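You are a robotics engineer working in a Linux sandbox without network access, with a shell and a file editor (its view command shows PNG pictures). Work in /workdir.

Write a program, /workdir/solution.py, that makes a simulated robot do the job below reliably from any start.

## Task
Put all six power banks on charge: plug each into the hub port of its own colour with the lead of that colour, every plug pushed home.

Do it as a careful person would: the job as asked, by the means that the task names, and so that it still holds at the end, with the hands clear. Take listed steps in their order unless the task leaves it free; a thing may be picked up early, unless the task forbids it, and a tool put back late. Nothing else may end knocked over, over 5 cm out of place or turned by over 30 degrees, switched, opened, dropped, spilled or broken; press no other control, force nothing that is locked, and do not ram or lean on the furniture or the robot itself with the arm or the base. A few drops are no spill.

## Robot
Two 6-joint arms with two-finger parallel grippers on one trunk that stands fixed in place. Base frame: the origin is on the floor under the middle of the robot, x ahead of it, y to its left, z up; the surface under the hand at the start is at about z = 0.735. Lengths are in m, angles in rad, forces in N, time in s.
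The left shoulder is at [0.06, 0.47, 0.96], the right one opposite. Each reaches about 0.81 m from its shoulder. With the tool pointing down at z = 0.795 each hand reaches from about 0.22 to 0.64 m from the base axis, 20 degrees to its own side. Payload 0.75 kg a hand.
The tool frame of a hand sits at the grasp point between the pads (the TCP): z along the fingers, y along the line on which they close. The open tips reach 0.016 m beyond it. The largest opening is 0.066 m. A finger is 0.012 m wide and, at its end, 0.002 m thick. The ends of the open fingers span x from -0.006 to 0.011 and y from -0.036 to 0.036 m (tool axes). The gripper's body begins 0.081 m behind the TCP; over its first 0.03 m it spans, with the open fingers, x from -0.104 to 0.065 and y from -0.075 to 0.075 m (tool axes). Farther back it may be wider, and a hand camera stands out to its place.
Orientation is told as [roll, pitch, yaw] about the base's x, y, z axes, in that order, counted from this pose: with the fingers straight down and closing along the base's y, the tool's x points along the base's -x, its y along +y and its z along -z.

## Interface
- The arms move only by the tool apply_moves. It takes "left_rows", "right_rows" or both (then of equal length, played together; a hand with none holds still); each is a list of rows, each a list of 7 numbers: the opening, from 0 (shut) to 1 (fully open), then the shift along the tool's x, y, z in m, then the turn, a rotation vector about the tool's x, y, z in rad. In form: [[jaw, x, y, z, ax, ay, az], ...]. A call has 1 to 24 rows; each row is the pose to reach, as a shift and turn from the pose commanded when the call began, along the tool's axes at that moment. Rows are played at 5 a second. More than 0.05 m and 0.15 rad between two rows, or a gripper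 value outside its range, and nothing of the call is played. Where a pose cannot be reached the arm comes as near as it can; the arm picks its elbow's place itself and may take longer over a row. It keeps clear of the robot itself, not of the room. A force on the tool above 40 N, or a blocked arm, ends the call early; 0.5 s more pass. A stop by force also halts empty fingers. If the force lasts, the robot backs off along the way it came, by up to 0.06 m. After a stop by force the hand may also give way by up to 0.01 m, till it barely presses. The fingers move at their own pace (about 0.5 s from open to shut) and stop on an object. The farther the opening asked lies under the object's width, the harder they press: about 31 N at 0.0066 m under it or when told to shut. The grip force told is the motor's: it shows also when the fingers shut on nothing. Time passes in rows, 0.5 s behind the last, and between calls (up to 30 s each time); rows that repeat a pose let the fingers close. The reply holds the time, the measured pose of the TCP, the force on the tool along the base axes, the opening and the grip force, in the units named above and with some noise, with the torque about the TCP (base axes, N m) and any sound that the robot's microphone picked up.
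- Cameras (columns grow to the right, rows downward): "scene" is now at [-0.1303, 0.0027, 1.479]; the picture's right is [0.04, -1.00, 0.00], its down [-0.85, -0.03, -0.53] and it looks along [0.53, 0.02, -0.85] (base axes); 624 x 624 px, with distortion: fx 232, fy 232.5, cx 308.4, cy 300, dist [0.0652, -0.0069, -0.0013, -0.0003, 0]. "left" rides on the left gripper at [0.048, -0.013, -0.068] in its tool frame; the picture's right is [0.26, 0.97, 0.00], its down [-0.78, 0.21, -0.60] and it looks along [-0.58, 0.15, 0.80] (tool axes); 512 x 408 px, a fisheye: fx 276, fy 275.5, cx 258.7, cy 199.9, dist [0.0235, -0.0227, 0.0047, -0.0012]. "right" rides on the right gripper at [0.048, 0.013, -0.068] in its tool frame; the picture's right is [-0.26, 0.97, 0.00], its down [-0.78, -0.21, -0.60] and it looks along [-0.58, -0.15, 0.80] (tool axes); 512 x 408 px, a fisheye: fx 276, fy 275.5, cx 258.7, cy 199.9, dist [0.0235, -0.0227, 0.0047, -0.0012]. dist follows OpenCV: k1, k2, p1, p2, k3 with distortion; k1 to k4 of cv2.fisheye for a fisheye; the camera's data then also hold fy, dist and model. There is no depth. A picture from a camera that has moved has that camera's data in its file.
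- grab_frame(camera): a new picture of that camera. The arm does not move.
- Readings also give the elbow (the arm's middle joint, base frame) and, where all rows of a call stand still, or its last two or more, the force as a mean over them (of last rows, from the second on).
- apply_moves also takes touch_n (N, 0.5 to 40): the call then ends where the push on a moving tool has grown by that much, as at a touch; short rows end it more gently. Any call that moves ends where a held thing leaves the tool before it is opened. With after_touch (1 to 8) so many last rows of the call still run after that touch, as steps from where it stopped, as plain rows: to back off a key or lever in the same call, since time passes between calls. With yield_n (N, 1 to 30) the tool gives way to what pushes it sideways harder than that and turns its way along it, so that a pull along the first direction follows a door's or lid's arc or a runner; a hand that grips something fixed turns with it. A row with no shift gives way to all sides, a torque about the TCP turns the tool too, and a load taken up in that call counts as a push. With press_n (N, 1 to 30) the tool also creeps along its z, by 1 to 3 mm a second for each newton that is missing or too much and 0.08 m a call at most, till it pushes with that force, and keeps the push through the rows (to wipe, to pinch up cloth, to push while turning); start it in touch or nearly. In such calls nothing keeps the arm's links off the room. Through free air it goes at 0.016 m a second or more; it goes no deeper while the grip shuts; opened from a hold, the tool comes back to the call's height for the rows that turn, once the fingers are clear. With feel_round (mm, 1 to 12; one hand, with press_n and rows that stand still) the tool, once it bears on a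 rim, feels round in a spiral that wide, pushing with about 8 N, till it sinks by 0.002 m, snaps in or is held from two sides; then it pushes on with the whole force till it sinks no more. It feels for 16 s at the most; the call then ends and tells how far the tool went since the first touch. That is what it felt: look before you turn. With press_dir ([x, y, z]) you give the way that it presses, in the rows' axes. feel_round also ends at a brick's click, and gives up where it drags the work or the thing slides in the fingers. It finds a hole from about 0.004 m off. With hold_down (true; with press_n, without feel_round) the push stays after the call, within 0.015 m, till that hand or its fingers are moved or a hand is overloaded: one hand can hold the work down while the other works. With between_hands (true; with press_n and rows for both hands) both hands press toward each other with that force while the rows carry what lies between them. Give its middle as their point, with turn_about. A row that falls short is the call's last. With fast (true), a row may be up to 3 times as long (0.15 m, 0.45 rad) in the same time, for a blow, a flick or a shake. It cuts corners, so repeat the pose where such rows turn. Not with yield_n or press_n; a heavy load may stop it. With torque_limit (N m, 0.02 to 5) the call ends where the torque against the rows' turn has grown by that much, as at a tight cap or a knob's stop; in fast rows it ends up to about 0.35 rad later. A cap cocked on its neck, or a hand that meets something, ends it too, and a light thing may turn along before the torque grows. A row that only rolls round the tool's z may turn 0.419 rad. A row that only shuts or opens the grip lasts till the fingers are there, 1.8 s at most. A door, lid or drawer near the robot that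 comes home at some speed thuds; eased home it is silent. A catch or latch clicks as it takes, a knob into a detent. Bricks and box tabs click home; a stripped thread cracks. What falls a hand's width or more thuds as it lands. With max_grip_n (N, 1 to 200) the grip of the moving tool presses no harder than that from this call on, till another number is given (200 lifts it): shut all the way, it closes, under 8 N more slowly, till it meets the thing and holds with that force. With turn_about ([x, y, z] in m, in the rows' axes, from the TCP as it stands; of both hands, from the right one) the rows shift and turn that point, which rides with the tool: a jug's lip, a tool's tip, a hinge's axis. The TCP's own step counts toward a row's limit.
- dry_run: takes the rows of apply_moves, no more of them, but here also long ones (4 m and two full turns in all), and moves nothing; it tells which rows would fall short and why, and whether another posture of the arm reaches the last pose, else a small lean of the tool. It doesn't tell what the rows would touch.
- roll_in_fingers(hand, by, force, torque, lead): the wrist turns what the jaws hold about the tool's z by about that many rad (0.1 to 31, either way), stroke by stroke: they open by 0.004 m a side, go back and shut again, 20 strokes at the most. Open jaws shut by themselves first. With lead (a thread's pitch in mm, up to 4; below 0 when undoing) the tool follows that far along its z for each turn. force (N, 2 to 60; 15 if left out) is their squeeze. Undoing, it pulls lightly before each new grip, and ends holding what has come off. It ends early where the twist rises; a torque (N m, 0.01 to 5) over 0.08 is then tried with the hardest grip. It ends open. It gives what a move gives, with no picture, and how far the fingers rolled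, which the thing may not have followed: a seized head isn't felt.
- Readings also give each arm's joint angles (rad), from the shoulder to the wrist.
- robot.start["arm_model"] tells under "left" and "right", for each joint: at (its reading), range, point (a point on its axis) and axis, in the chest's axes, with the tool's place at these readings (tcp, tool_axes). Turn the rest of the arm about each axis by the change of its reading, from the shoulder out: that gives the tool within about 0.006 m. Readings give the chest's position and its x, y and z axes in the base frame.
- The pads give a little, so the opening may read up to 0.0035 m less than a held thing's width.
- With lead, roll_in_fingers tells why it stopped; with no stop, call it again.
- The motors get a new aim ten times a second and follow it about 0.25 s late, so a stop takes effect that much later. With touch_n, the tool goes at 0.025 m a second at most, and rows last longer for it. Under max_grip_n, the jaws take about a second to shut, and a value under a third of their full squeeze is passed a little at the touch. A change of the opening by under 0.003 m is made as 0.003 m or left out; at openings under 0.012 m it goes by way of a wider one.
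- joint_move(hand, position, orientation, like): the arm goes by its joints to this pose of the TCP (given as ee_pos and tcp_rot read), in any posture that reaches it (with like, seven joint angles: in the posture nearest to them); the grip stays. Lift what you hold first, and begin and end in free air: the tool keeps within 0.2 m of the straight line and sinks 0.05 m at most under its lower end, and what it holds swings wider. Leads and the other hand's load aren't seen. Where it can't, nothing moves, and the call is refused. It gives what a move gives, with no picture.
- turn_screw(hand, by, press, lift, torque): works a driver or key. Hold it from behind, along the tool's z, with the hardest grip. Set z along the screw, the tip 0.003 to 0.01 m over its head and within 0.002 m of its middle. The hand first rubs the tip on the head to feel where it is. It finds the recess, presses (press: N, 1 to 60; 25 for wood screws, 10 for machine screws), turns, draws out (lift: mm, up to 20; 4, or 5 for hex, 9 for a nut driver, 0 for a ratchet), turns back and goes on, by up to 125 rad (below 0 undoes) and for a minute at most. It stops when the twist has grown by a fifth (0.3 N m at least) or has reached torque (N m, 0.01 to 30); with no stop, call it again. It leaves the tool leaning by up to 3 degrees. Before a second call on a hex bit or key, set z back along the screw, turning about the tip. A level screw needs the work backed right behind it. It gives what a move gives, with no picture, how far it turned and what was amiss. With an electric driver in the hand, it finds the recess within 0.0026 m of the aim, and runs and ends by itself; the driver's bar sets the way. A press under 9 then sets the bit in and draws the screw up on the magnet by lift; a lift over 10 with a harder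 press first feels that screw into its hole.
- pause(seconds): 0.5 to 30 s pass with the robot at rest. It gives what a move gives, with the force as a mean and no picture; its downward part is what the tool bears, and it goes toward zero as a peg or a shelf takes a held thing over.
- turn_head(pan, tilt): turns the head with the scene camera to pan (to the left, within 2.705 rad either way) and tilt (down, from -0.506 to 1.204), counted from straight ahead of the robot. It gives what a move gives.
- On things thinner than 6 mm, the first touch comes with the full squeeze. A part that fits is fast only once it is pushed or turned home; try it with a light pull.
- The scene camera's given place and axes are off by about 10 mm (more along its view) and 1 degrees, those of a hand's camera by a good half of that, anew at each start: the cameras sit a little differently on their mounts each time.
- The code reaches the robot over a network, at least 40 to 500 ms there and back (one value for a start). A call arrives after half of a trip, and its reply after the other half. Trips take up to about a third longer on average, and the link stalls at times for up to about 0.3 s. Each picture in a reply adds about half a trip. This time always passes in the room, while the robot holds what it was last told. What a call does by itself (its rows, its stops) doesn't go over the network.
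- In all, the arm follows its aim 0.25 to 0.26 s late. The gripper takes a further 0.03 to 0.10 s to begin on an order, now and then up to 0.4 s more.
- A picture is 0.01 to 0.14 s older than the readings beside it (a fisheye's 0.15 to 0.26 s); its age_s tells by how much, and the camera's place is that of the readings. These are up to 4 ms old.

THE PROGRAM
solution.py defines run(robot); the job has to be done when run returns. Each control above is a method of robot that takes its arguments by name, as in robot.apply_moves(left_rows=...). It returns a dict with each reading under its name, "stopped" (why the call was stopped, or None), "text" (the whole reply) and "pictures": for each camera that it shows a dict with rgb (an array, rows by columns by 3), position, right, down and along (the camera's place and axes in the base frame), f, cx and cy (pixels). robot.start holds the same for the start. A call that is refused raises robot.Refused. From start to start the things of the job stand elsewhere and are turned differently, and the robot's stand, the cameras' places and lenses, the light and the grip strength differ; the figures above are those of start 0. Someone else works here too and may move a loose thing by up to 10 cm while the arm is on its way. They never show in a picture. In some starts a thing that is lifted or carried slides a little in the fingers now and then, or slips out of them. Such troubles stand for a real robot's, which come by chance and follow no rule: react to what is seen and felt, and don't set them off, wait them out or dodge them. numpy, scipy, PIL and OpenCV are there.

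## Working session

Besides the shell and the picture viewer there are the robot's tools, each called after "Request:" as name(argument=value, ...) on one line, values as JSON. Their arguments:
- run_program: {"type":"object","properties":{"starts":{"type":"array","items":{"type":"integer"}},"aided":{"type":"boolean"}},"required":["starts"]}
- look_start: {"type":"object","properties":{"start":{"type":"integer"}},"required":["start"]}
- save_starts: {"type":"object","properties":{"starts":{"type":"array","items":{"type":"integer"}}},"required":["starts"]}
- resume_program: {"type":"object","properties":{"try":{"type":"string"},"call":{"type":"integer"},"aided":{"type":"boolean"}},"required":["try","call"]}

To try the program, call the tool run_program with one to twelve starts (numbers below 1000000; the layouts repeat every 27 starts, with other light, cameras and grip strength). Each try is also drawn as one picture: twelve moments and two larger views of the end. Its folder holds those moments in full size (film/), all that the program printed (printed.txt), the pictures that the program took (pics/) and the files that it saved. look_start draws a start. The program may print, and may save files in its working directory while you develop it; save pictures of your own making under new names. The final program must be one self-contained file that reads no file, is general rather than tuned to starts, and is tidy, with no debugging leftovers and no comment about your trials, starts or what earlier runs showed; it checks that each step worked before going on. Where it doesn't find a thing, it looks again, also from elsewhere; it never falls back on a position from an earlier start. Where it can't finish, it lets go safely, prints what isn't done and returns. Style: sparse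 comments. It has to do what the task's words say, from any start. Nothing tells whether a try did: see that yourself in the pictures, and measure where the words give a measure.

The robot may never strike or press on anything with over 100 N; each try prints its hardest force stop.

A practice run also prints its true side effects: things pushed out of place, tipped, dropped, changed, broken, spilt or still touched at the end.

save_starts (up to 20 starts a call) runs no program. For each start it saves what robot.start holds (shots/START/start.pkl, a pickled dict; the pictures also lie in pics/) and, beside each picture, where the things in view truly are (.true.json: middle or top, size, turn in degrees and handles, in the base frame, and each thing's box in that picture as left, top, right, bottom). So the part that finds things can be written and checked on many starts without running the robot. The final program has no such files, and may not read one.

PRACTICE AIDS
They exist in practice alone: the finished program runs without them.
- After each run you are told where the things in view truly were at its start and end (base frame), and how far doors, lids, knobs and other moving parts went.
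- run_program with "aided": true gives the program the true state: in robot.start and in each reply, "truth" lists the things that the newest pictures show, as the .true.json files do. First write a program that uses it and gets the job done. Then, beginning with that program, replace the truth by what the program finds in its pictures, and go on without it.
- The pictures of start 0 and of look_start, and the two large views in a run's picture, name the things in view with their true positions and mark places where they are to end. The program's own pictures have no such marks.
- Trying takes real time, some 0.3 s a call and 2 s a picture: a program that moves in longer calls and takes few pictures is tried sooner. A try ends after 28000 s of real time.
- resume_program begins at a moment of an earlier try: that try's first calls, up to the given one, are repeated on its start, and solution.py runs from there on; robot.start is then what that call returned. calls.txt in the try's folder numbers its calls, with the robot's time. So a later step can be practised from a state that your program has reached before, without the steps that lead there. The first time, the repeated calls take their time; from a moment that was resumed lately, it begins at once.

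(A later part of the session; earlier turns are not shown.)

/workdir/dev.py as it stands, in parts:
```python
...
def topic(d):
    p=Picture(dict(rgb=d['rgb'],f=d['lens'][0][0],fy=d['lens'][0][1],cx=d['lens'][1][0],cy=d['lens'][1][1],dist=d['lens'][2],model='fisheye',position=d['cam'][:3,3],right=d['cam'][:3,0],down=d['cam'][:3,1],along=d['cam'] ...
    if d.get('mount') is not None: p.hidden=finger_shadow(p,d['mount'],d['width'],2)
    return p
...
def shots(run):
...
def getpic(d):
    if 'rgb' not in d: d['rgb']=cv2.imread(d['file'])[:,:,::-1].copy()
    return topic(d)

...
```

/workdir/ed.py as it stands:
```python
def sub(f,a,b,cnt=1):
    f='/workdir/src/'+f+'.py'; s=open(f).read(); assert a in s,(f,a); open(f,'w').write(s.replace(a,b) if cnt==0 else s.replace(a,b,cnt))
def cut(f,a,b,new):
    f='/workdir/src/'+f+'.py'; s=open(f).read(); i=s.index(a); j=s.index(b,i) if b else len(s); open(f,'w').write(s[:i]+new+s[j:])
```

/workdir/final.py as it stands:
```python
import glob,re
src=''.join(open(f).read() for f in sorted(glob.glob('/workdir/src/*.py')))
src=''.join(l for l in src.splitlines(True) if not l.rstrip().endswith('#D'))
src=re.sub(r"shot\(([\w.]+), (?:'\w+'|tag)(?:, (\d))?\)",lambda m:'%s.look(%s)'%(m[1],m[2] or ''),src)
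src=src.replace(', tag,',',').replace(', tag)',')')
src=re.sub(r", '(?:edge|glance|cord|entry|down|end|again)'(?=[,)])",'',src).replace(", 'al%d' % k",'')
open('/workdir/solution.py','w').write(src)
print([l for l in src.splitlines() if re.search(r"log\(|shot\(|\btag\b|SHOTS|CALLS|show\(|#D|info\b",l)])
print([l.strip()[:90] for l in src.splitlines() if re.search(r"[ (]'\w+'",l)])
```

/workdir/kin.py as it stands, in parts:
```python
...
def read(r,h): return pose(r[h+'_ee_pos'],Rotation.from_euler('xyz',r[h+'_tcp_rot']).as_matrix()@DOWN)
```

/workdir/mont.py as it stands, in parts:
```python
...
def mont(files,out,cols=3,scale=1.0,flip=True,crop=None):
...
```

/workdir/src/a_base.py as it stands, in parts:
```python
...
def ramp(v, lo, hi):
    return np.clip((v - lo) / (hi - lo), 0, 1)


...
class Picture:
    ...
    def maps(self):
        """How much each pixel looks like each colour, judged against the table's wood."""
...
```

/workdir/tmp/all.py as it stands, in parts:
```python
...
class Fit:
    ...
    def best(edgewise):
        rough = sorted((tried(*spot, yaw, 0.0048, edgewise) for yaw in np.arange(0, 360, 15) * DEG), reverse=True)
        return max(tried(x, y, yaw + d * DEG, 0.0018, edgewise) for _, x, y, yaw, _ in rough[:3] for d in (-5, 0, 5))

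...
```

View /workdir/tmp/a.png

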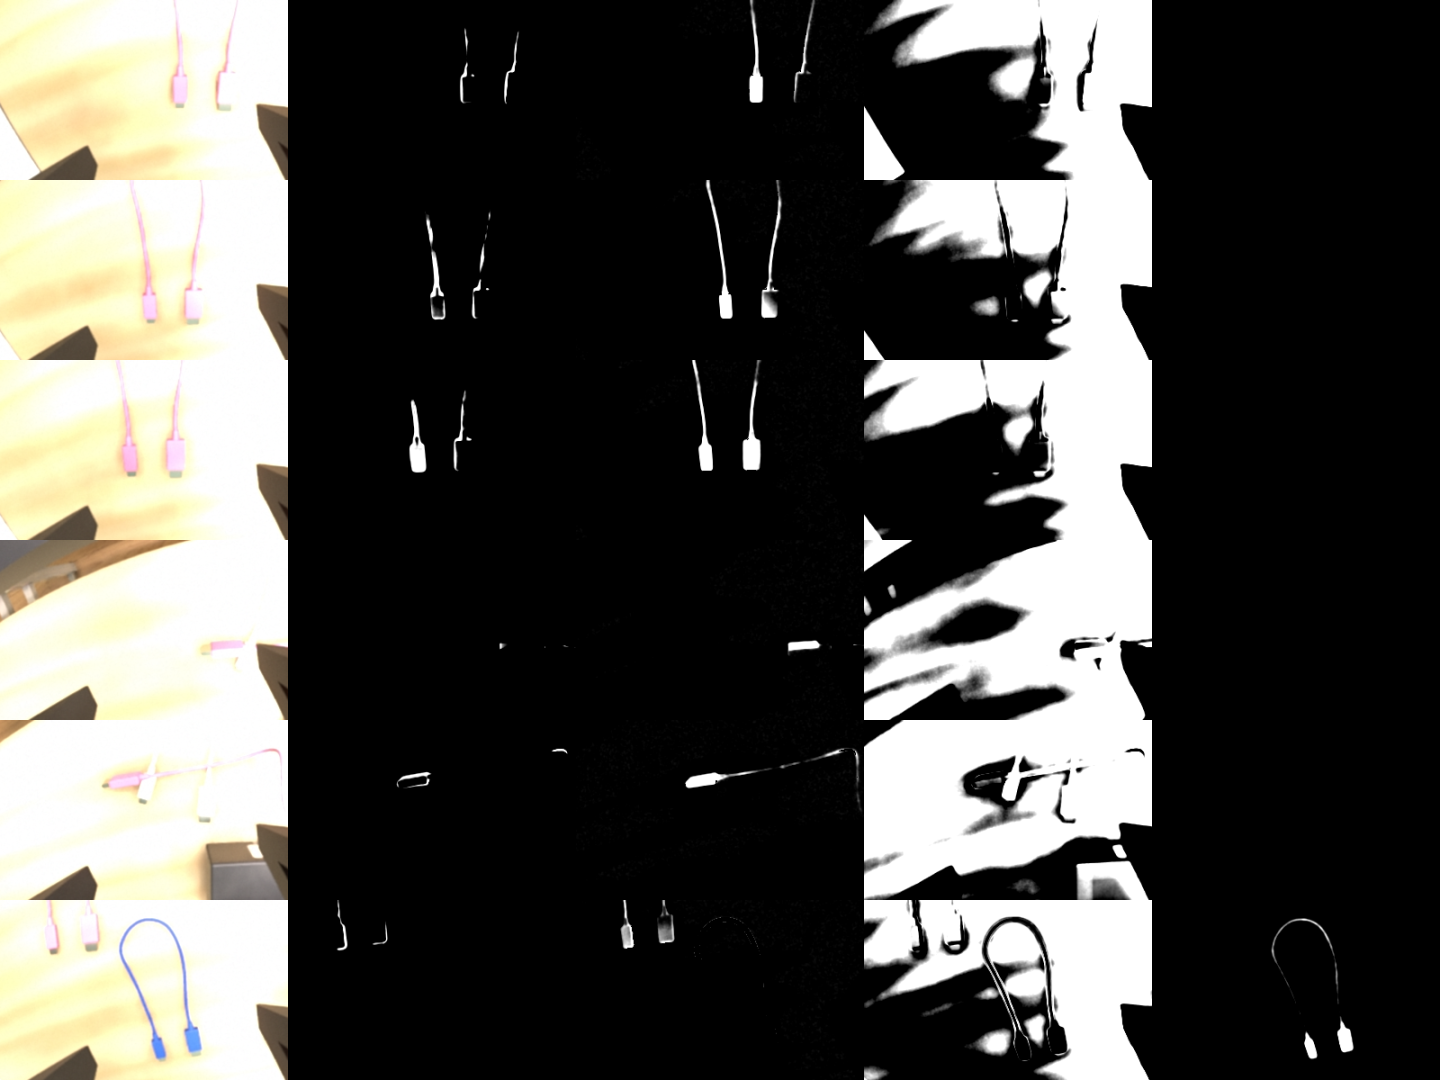

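```bash
cd /workdir; cp src/a_base.py tmp/a_base_old.py; python3 - <<'E'
from ed import sub
sub('a_base','''            # In bright light, yellow's red and green are both clipped, and white loses its colour cast.
            maps[1] = np.maximum(maps[1], ramp(rgb[..., 1], 244, 250) * ramp(b, -0.06, -0.12))
''','''            # In bright light, clipping shifts the hues of yellow, blue and pink, and white loses its colour cast.
            R, G, B = rgb.transpose(2, 0, 1)
            glare = ramp(cv2.blur(ramp(G, 244, 250), (41, 41)), 0.2, 0.4)
            maps[1] = np.maximum(maps[1], ramp(G, 244, 250) * ramp(b, -0.06, -0.12))
            maps[3] = np.maximum(maps[3], glare * ramp(B - R, 25, 50) * ramp(B - G, 15, 30))
            maps[4] = np.maximum(maps[4], glare * ramp(R, 244, 250) * ramp(G, 140, 170) * ramp(B - G, 4, 12))
''')
sub('a_base','''pale = np.maximum(ramp(b, 0.09, 0.15), ramp(rgb[..., 2], 220, 240)''','''pale = np.maximum(ramp(b, 0.09, 0.15), ramp(B, 220, 240)''')
sub('a_base','''(rgb[..., 2] > 0.3 * blue)''','''(B > 0.3 * blue)''')
sub('a_base','''cv2.blur(table * rgb[..., 2], (41, 41))''','''cv2.blur(table * B, (41, 41))''')
sub('a_base','''ramp(rgb[..., 2] / np.minimum(shade, blue)''','''ramp(B / np.minimum(shade, blue)''')
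E
cat > t_pk.py <<'E'
from dev import *
ns={}
exec(open('tmp/a_base_old.py').read(),ns)
rows=[]
for run in sorted(glob.glob('runs/057_*'))+['runs/060_start516']:
    S=shots('/workdir/'+run); best=(0,)
    for n,d in list(S.items()):
        if d['tag']!='glance' or n%3: continue
        p=getpic(d); new=p.maps; q=topic(d); old=ns['Picture'].maps.fget(q)
        df=np.abs(new-old).sum((1,2))
        if df[3]+df[4]>best[0]: best=(df[3]+df[4],n,p,new,old,df)
        d.pop('rgb')
    print(run,best[1:2],best[-1])
    if best[0]>40: rows.append(best)
ims=[]
for _,n,p,new,old,df in sorted(rows,key=lambda r:-r[0])[:6]:
    im=p.rgb.astype(np.uint8); d=np.maximum(new-old,0)
    ims+=[im,np.ascontiguousarray((255*np.stack([d[4],0.4*np.maximum(old[3],old[4]),d[3]],-1)).astype(np.uint8))]
mont(ims,'tmp/a.png',4,0.7,flip=False)
E
python3 t_pk.py
```

```text
runs/057_start157 (378,) [  0.      0.      0.    113.13   19.404  18.007]
runs/057_start306 () 0
runs/057_start314 (387,) [  0.      0.      0.    244.819 110.436  90.675]
runs/057_start330 (204,) [  0.      0.      0.     77.022  46.223 240.603]
runs/057_start331 () 0
runs/057_start352 () 0
runs/057_start356 () 0
runs/057_start368 (369,) [  0.      0.      0.    109.442  11.357  95.703]
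runs/057_start370 (519,) [  0.      0.      0.      0.    535.573   0.   ]
runs/057_start383 (402,) [  0.      0.      0.      0.    447.599   0.   ]
runs/057_start387 () 0
runs/057_start403 () 0
runs/060_start516 (474,) [  0.      0.      0.    813.245 599.605 967.373]
```

View /workdir/tmp/a.png

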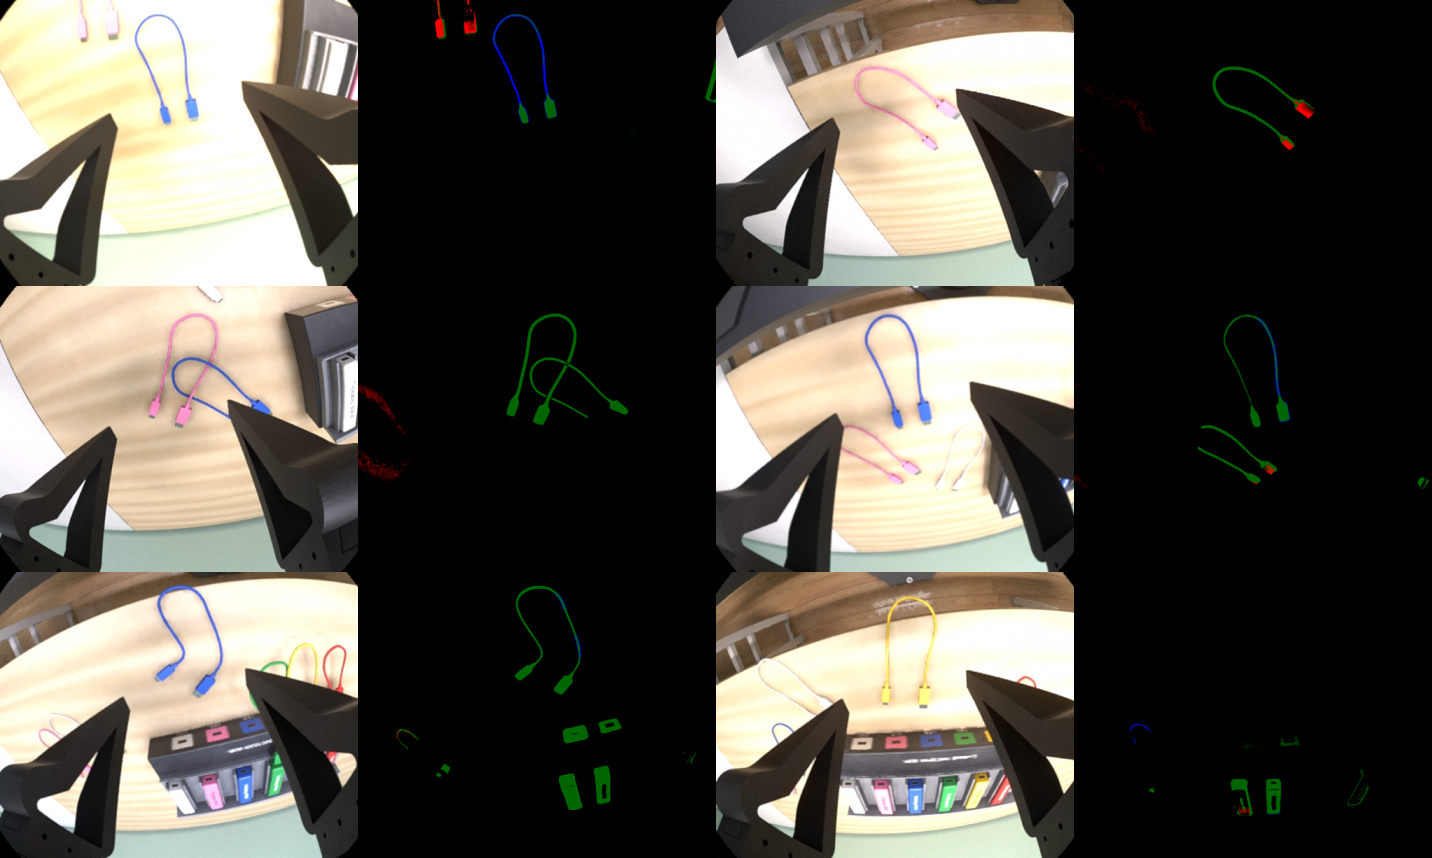

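```bash
cd /workdir; python3 - <<'E'
from ed import sub
sub('a_base','ramp(B - G, 4, 12))','ramp(np.minimum(R, B) - G, 6, 14))')
E
python3 t_pk.py; python3 final.py; python3 lint.py
```

```text
runs/057_start157 (378,) [  0.      0.      0.    113.13   12.838  18.007]
runs/057_start306 () 0
runs/057_start314 (387,) [  0.      0.      0.    244.819  81.083  90.675]
runs/057_start330 (204,) [  0.      0.      0.     77.022  33.872 240.603]
runs/057_start331 () 0
runs/057_start352 () 0
runs/057_start356 () 0
runs/057_start368 (369,) [  0.      0.      0.    109.442  11.357  95.703]
runs/057_start370 (519,) [  0.      0.      0.      0.    400.986   0.   ]
runs/057_start383 (36,) [  0.      0.      0.     88.883   3.447 102.154]
runs/057_start387 () 0
runs/057_start403 () 0
runs/060_start516 (474,) [  0.      0.      0.    813.245 494.522 967.373]
['            log = np.log(rgb + 8)']
['return f"{(\'wide\', \'narrow\')[key[1]]} {COLOURS[key[0]]} plug"']
undefined {}
unused ['run']
set only []
no attr []
```

Request:
run_program(starts=[516,370,383,314])

```text
start 516: the program ran to its end; ended at 5809 s after 3536 calls; force stops 1, the hardest at 40 N; side effects: none; picture: runs/061_start516/film.png
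truly, at the start (base frame, m): short red lead middle [0.284, 0.246, 0.737]; wide red plug middle [0.367, 0.267, 0.739], turned -90.0 degrees; narrow red plug middle [0.368, 0.227, 0.739], turned -90.0 degrees; short yellow lead middle [0.354, 0.155, 0.737]; wide yellow plug middle [0.433, 0.188, 0.739], turned -81.0 degrees; narrow yellow plug middle [0.44, 0.148, 0.739], turned -81.0 degrees; short green lead middle [0.272, 0.315, 0.737]; wide green plug middle [0.341, 0.365, 0.739], turned -68.0 degrees; narrow green plug middle [0.357, 0.328, 0.739], turned -68.0 degrees; short blue lead middle [0.437, -0.429, 0.737]; wide blue plug middle [0.52, -0.413, 0.739], turned -93.0 degrees; narrow blue plug middle [0.519, -0.453, 0.739], turned -93.0 degrees; short pink lead middle [0.288, -0.473, 0.737]; wide pink plug middle [0.373, -0.476, 0.739], turned -106.0 degrees; narrow pink plug middle [0.363, -0.514, 0.739], turned -106.0 degrees; short white lead middle [0.242, -0.24, 0.737]
truly, at the end (base frame, m): short red lead middle [0.372, 0.053, 0.778]; wide red plug middle [0.428, 0.075, 0.763], turned -101.0 degrees; narrow red plug middle [0.473, 0.039, 0.808], turned -100.0 degrees; short yellow lead middle [0.362, -0.003, 0.78]; wide yellow plug middle [0.418, 0.02, 0.763], turned -101.0 degrees; narrow yellow plug middle [0.463, -0.018, 0.808], turned -100.0 degrees; short green lead middle [0.353, -0.054, 0.764]; wide green plug middle [0.408, -0.035, 0.763], turned -101.0 degrees; narrow green plug middle [0.45, -0.073, 0.807], turned -99.0 degrees; short blue lead middle [0.296, -0.065, 0.753]; wide blue plug middle [0.397, -0.09, 0.763], turned -101.0 degrees; narrow blue plug middle [0.225, -0.01, 0.744], turned 46.0 degrees; short pink lead middle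 [0.372, -0.144, 0.774]; wide pink plug middle [0.387, -0.145, 0.762], turned 78.0 degrees; narrow pink plug middle [0.432, -0.183, 0.808], turned -99.0 degrees; short white lead middle [0.231, -0.102, 0.737]
 again
the wide white plug is not where it was; trying again
the wide white plug is not where it was; trying again
missed the white cord; trying again
the wide white plug is not where it was; trying again
the narrow white plug is not where it was; trying again
the narrow white plug is not where it was; trying again
could not follow the white cord; trying again
missed the narrow white plug; trying again
found no grip on the white cord; trying again
the narrow white plug is not where it was; trying again
the narrow white plug is not where it was; trying again
could not follow the white cord; trying again
found no grip on the white cord; trying again
the narrow white plug is not where it was; trying again
could not follow the white cord; trying again
missed the white cord; trying again
the narrow white plug is not where it was; trying again
found no grip on the white cord; trying again
the narrow white plug is not where it was; trying again
the narrow white plug is not where it was; trying again
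missed the white cord; trying again
the narrow white plug is not where it was; trying again
the narrow white plug is not where it was; trying again
could not follow the white cord; trying again
missed the blue cord; trying again
the narrow blue plug is not where it was; trying again
the narrow blue plug is not where it was; trying again
could not line up the wide blue plug; trying again
could not follow the blue cord; trying again
could not follow the blue cord; trying again
could not follow the blue cord; trying again
missed the blue cord; trying again
found no grip on the blue cord; trying again
found no grip on the blue cord; trying again
found no grip on the blue cord; trying again
the narrow blue plug is not where it was; trying again
the narrow blue plug is not where it was; trying again
the narrow blue plug is not where it was; trying again
the narrow blue plug is not where it was; trying again
missed the blue cord; trying again
the narrow blue plug is not where it was; trying again
the narrow blue plug is not where it was; trying again
the narrow blue plug is not where it was; trying again
the narrow blue plug is not where it was; trying again
the narrow blue plug is not where it was; trying again
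lost sight of the narrow blue plug; trying again
found no grip on the blue cord; trying again
the narrow blue plug is not where it was; trying again
lost sight of the narrow blue plug; trying again
Not plugged in: narrow blue plug, wide white plug, narrow white plug

start 370: the program ran to its end; ended at 1347 s after 776 calls; force stops 0; side effects: none; picture: runs/061_start370/film.png
truly, at the start (base frame, m): short red lead middle [0.491, 0.275, 0.737]; wide red plug middle [0.55, 0.336, 0.739], turned -58.0 degrees; narrow red plug middle [0.572, 0.303, 0.739], turned -58.0 degrees; short yellow lead middle [0.481, 0.193, 0.737]; wide yellow plug middle [0.556, 0.233, 0.739], turned -75.0 degrees; narrow yellow plug middle [0.567, 0.195, 0.739], turned -75.0 degrees; short green lead middle [0.487, 0.446, 0.737]; wide green plug middle [0.572, 0.44, 0.739], turned -108.0 degrees; narrow green plug middle [0.56, 0.402, 0.739], turned -108.0 degrees; short blue lead middle [0.48, -0.244, 0.737]; wide blue plug middle [0.563, -0.264, 0.739], turned -117.0 degrees; narrow blue plug middle [0.546, -0.3, 0.739], turned -117.0 degrees; short pink lead middle [0.249, -0.481, 0.737]; wide pink plug middle [0.325, -0.441, 0.739], turned -76.0 degrees; narrow pink plug middle [0.335, -0.479, 0.739], turned -76.0 degrees; short white lead middle [0.373, -0.35, 0.737]
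truly, at the end (base frame, m): short red lead middle [0.381, 0.081, 0.78]; wide red plug middle [0.43, 0.117, 0.763], turned -87.0 degrees; narrow red plug middle [0.482, 0.091, 0.808], turned -86.0 degrees; short yellow lead middle [0.384, 0.026, 0.781]; wide yellow plug middle [0.433, 0.061, 0.763], turned -87.0 degrees; narrow yellow plug middle [0.486, 0.035, 0.808], turned -87.0 degrees; short green lead middle [0.386, -0.029, 0.781]; wide green plug middle [0.435, 0.005, 0.763], turned -88.0 degrees; narrow green plug middle [0.487, -0.02, 0.808], turned -87.0 degrees; short blue lead middle [0.39, -0.085, 0.781]; wide blue plug middle [0.439, -0.051, 0.763], turned -87.0 degrees; narrow blue plug middle [0.492, -0.076, 0.808], turned -87.0 degrees; short pink lead middle [0.393, -0.141, 0.779]; wide pink plug middle [0.442, -0.107, 0.763], turned -87.0 degrees; narrow pink plug middle [0.495, -0.132, 0.809], turned -87.0 degrees; short white lead middle [0.397, -0.2, 0.781]
All six power banks are on charge.

start 383: the program ran to its end; ended at 1430 s after 743 calls; force stops 0; side effects: none; picture: runs/061_start383/film.png
truly, at the start (base frame, m): short red lead middle [0.527, 0.306, 0.737]; wide red plug middle [0.596, 0.321, 0.739], turned -67.0 degrees; narrow red plug middle [0.612, 0.284, 0.739], turned -67.0 degrees; short yellow lead middle [0.397, 0.25, 0.737]; wide yellow plug middle [0.472, 0.289, 0.739], turned -76.0 degrees; narrow yellow plug middle [0.483, 0.251, 0.739], turned -76.0 degrees; short green lead middle [0.487, 0.439, 0.737]; wide green plug middle [0.55, 0.497, 0.739], turned -61.0 degrees; narrow green plug middle [0.57, 0.462, 0.739], turned -61.0 degrees; short blue lead middle [0.573, -0.293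, 0.738]; wide blue plug middle [0.622, -0.224, 0.739], turned -50.0 degrees; narrow blue plug middle [0.651, -0.254, 0.739], turned -50.0 degrees; short pink lead middle [0.525, -0.31, 0.737]; wide pink plug middle [0.606, -0.338, 0.74], turned -124.0 degrees; narrow pink plug middle [0.583, -0.373, 0.739], turned -124.0 degrees; short white lead middle [0.369, -0.295, 0.737]
truly, at the end (base frame, m): short red lead middle [0.354, 0.143, 0.791]; wide red plug middle [0.401, 0.145, 0.763], turned -76.0 degrees; narrow red plug middle [0.456, 0.129, 0.808], turned -77.0 degrees; short yellow lead middle [0.371, 0.049, 0.781]; wide yellow plug middle [0.414, 0.091, 0.763], turned -77.0 degrees; narrow yellow plug middle [0.471, 0.075, 0.808], turned -77.0 degrees; short green lead middle [0.384, -0.007, 0.78]; wide green plug middle [0.426, 0.036, 0.763], turned -77.0 degrees; narrow green plug middle [0.483, 0.02, 0.808], turned -77.0 degrees; short blue lead middle [0.396, -0.061, 0.779]; wide blue plug middle [0.439, -0.019, 0.763], turned -77.0 degrees; narrow blue plug middle [0.494, -0.035, 0.808], turned -77.0 degrees; short pink lead middle [0.408, -0.115, 0.779]; wide pink plug middle [0.452, -0.073, 0.763], turned -77.0 degrees; narrow pink plug middle [0.506, -0.089, 0.808], turned -78.0 degrees; short white lead middle [0.423, -0.172, 0.783]
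All six power banks are on charge.

start 314: the program ran to its end; ended at 1486 s after 793 calls; force stops 0; side effects: none; picture: runs/061_start314/film.png
truly, at the start (base frame, m): short red lead middle [0.402, 0.32, 0.737]; wide red plug middle [0.487, 0.306, 0.739], turned -113.0 degrees; narrow red plug middle [0.472, 0.269, 0.739], turned -113.0 degrees; short yellow lead middle [0.285, 0.218, 0.737]; wide yellow plug middle [0.356, 0.264, 0.739], turned -70.0 degrees; narrow yellow plug middle [0.37, 0.227, 0.739], turned -70.0 degrees; short green lead middle [0.371, 0.426, 0.737]; wide green plug middle [0.456, 0.419, 0.739], turned -109.0 degrees; narrow green plug middle [0.444, 0.381, 0.739], turned -109.0 degrees; short blue lead middle [0.257, -0.317, 0.737]; wide blue plug middle [0.339, -0.292, 0.739], turned -88.0 degrees; narrow blue plug middle [0.342, -0.332, 0.739], turned -88.0 degrees; short pink lead middle [0.389, -0.394, 0.737]; wide pink plug middle [0.447, -0.33, 0.739], turned -56.0 degrees; narrow pink plug middle [0.469, -0.363, 0.739], turned -56.0 degrees; short white lead middle [0.434, -0.234, 0.737]
truly, at the end (base frame, m): short red lead middle [0.32, 0.118, 0.767]; wide red plug middle [0.366, 0.15, 0.763], turned -87.0 degrees; narrow red plug middle [0.418, 0.126, 0.808], turned -86.0 degrees; short yellow lead middle [0.322, 0.058, 0.779]; wide yellow plug middle [0.37, 0.094, 0.763], turned -86.0 degrees; narrow yellow plug middle [0.422, 0.07, 0.808], turned -86.0 degrees; short green lead middle [0.326, 0.001, 0.778]; wide green plug middle [0.373, 0.038, 0.763], turned -86.0 degrees; narrow green plug middle [0.426, 0.013, 0.808], turned -86.0 degrees; short blue lead middle [0.328, -0.053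, 0.779]; wide blue plug middle [0.376, -0.018, 0.763], turned -86.0 degrees; narrow blue plug middle [0.43, -0.042, 0.808], turned -86.0 degrees; short pink lead middle [0.332, -0.108, 0.778]; wide pink plug middle [0.38, -0.074, 0.763], turned -86.0 degrees; narrow pink plug middle [0.433, -0.098, 0.808], turned -87.0 degrees; short white lead middle [0.335, -0.166, 0.782]
missed the blue cord; trying again
the right hand was stopped; trying again
missed the narrow white plug; trying again
All six power banks are on charge.
```

```bash
cd /workdir; cp solution.py tmp/final_061.py; head -30 runs/061_start516/printed.txt; sed -n '/def inspect/,/def bring/p' src/g_job.py
```

```text
missed the red cord; trying again
the left hand was stopped; trying again
the narrow white plug is not where it was; trying again
missed the white cord; trying again
found no way for the hand; trying again
the narrow white plug is not where it was; trying again
the narrow white plug is not where it was; trying again
the right hand was stopped; trying again
missed the white cord; trying again
the wide white plug is not where it was; trying again
the wide white plug is not where it was; trying again
missed the white cord; trying again
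the wide white plug is not where it was; trying again
the narrow white plug is not where it was; trying again
the narrow white plug is not where it was; trying again
could not follow the white cord; trying again
missed the narrow white plug; trying again
found no grip on the white cord; trying again
the narrow white plug is not where it was; trying again
the narrow white plug is not where it was; trying again
could not follow the white cord; trying again
found no grip on the white cord; trying again
the narrow white plug is not where it was; trying again
could not follow the white cord; trying again
missed the white cord; trying again
the narrow white plug is not where it was; trying again
found no grip on the white cord; trying again
the narrow white plug is not where it was; trying again
the narrow white plug is not where it was; trying again
missed the white cord; trying again
    def inspect(self, key, arm=None):
        """Looks at a port and notes whether its plug is home; tells the plug's pose if it is only part of the way in."""
        plan, X, looks = self.port_plan(key), None, 3 * (self.proof[key] >= SURE)
        views = [(0, 0, 0.075 - 0.03 * key[1]), (-0.045 * key[1], 0.008, 0.06 - 0.015 * key[1]), (0, 0.012, 0.04), (0, -0.012, 0.04), (0, 0, 0.02)]
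        for view in [None] * bool(arm) + views:
            if view:
                arm, at = plan.arm, self.station @ port(key) @ pose(view)
                self.travel(arm, grip_pose(at, key[1], plan.tilt), 0.04, key)
            else:
                arm.open_to(0.04)
            fit, off = self.fit_seated(shot(arm, 'seat'), key)
            if fit.share > 0.55 and fit.count > 12:
                if looks and off[0, 3] > -0.002 and norm(rotvec(off)) < 0.09:
                    self.home.add(key)
                    self.offered.discard(key)
                    return None
                X, looks = fit.pose, looks - 1
                if looks < 1:
                    break
        self.home.discard(key)
        (self.offered.discard if X is None else self.offered.add)(key)
        self.guess[key] = put(self.station, (-0.05, port(key)[1, 3], 0))[:2]
        self.proof[key] = min(self.proof[key], SURE - 1)
        return X

    # ------------------------------------------------------------ the whole

    def bring(self, key, plan, again=False):
```

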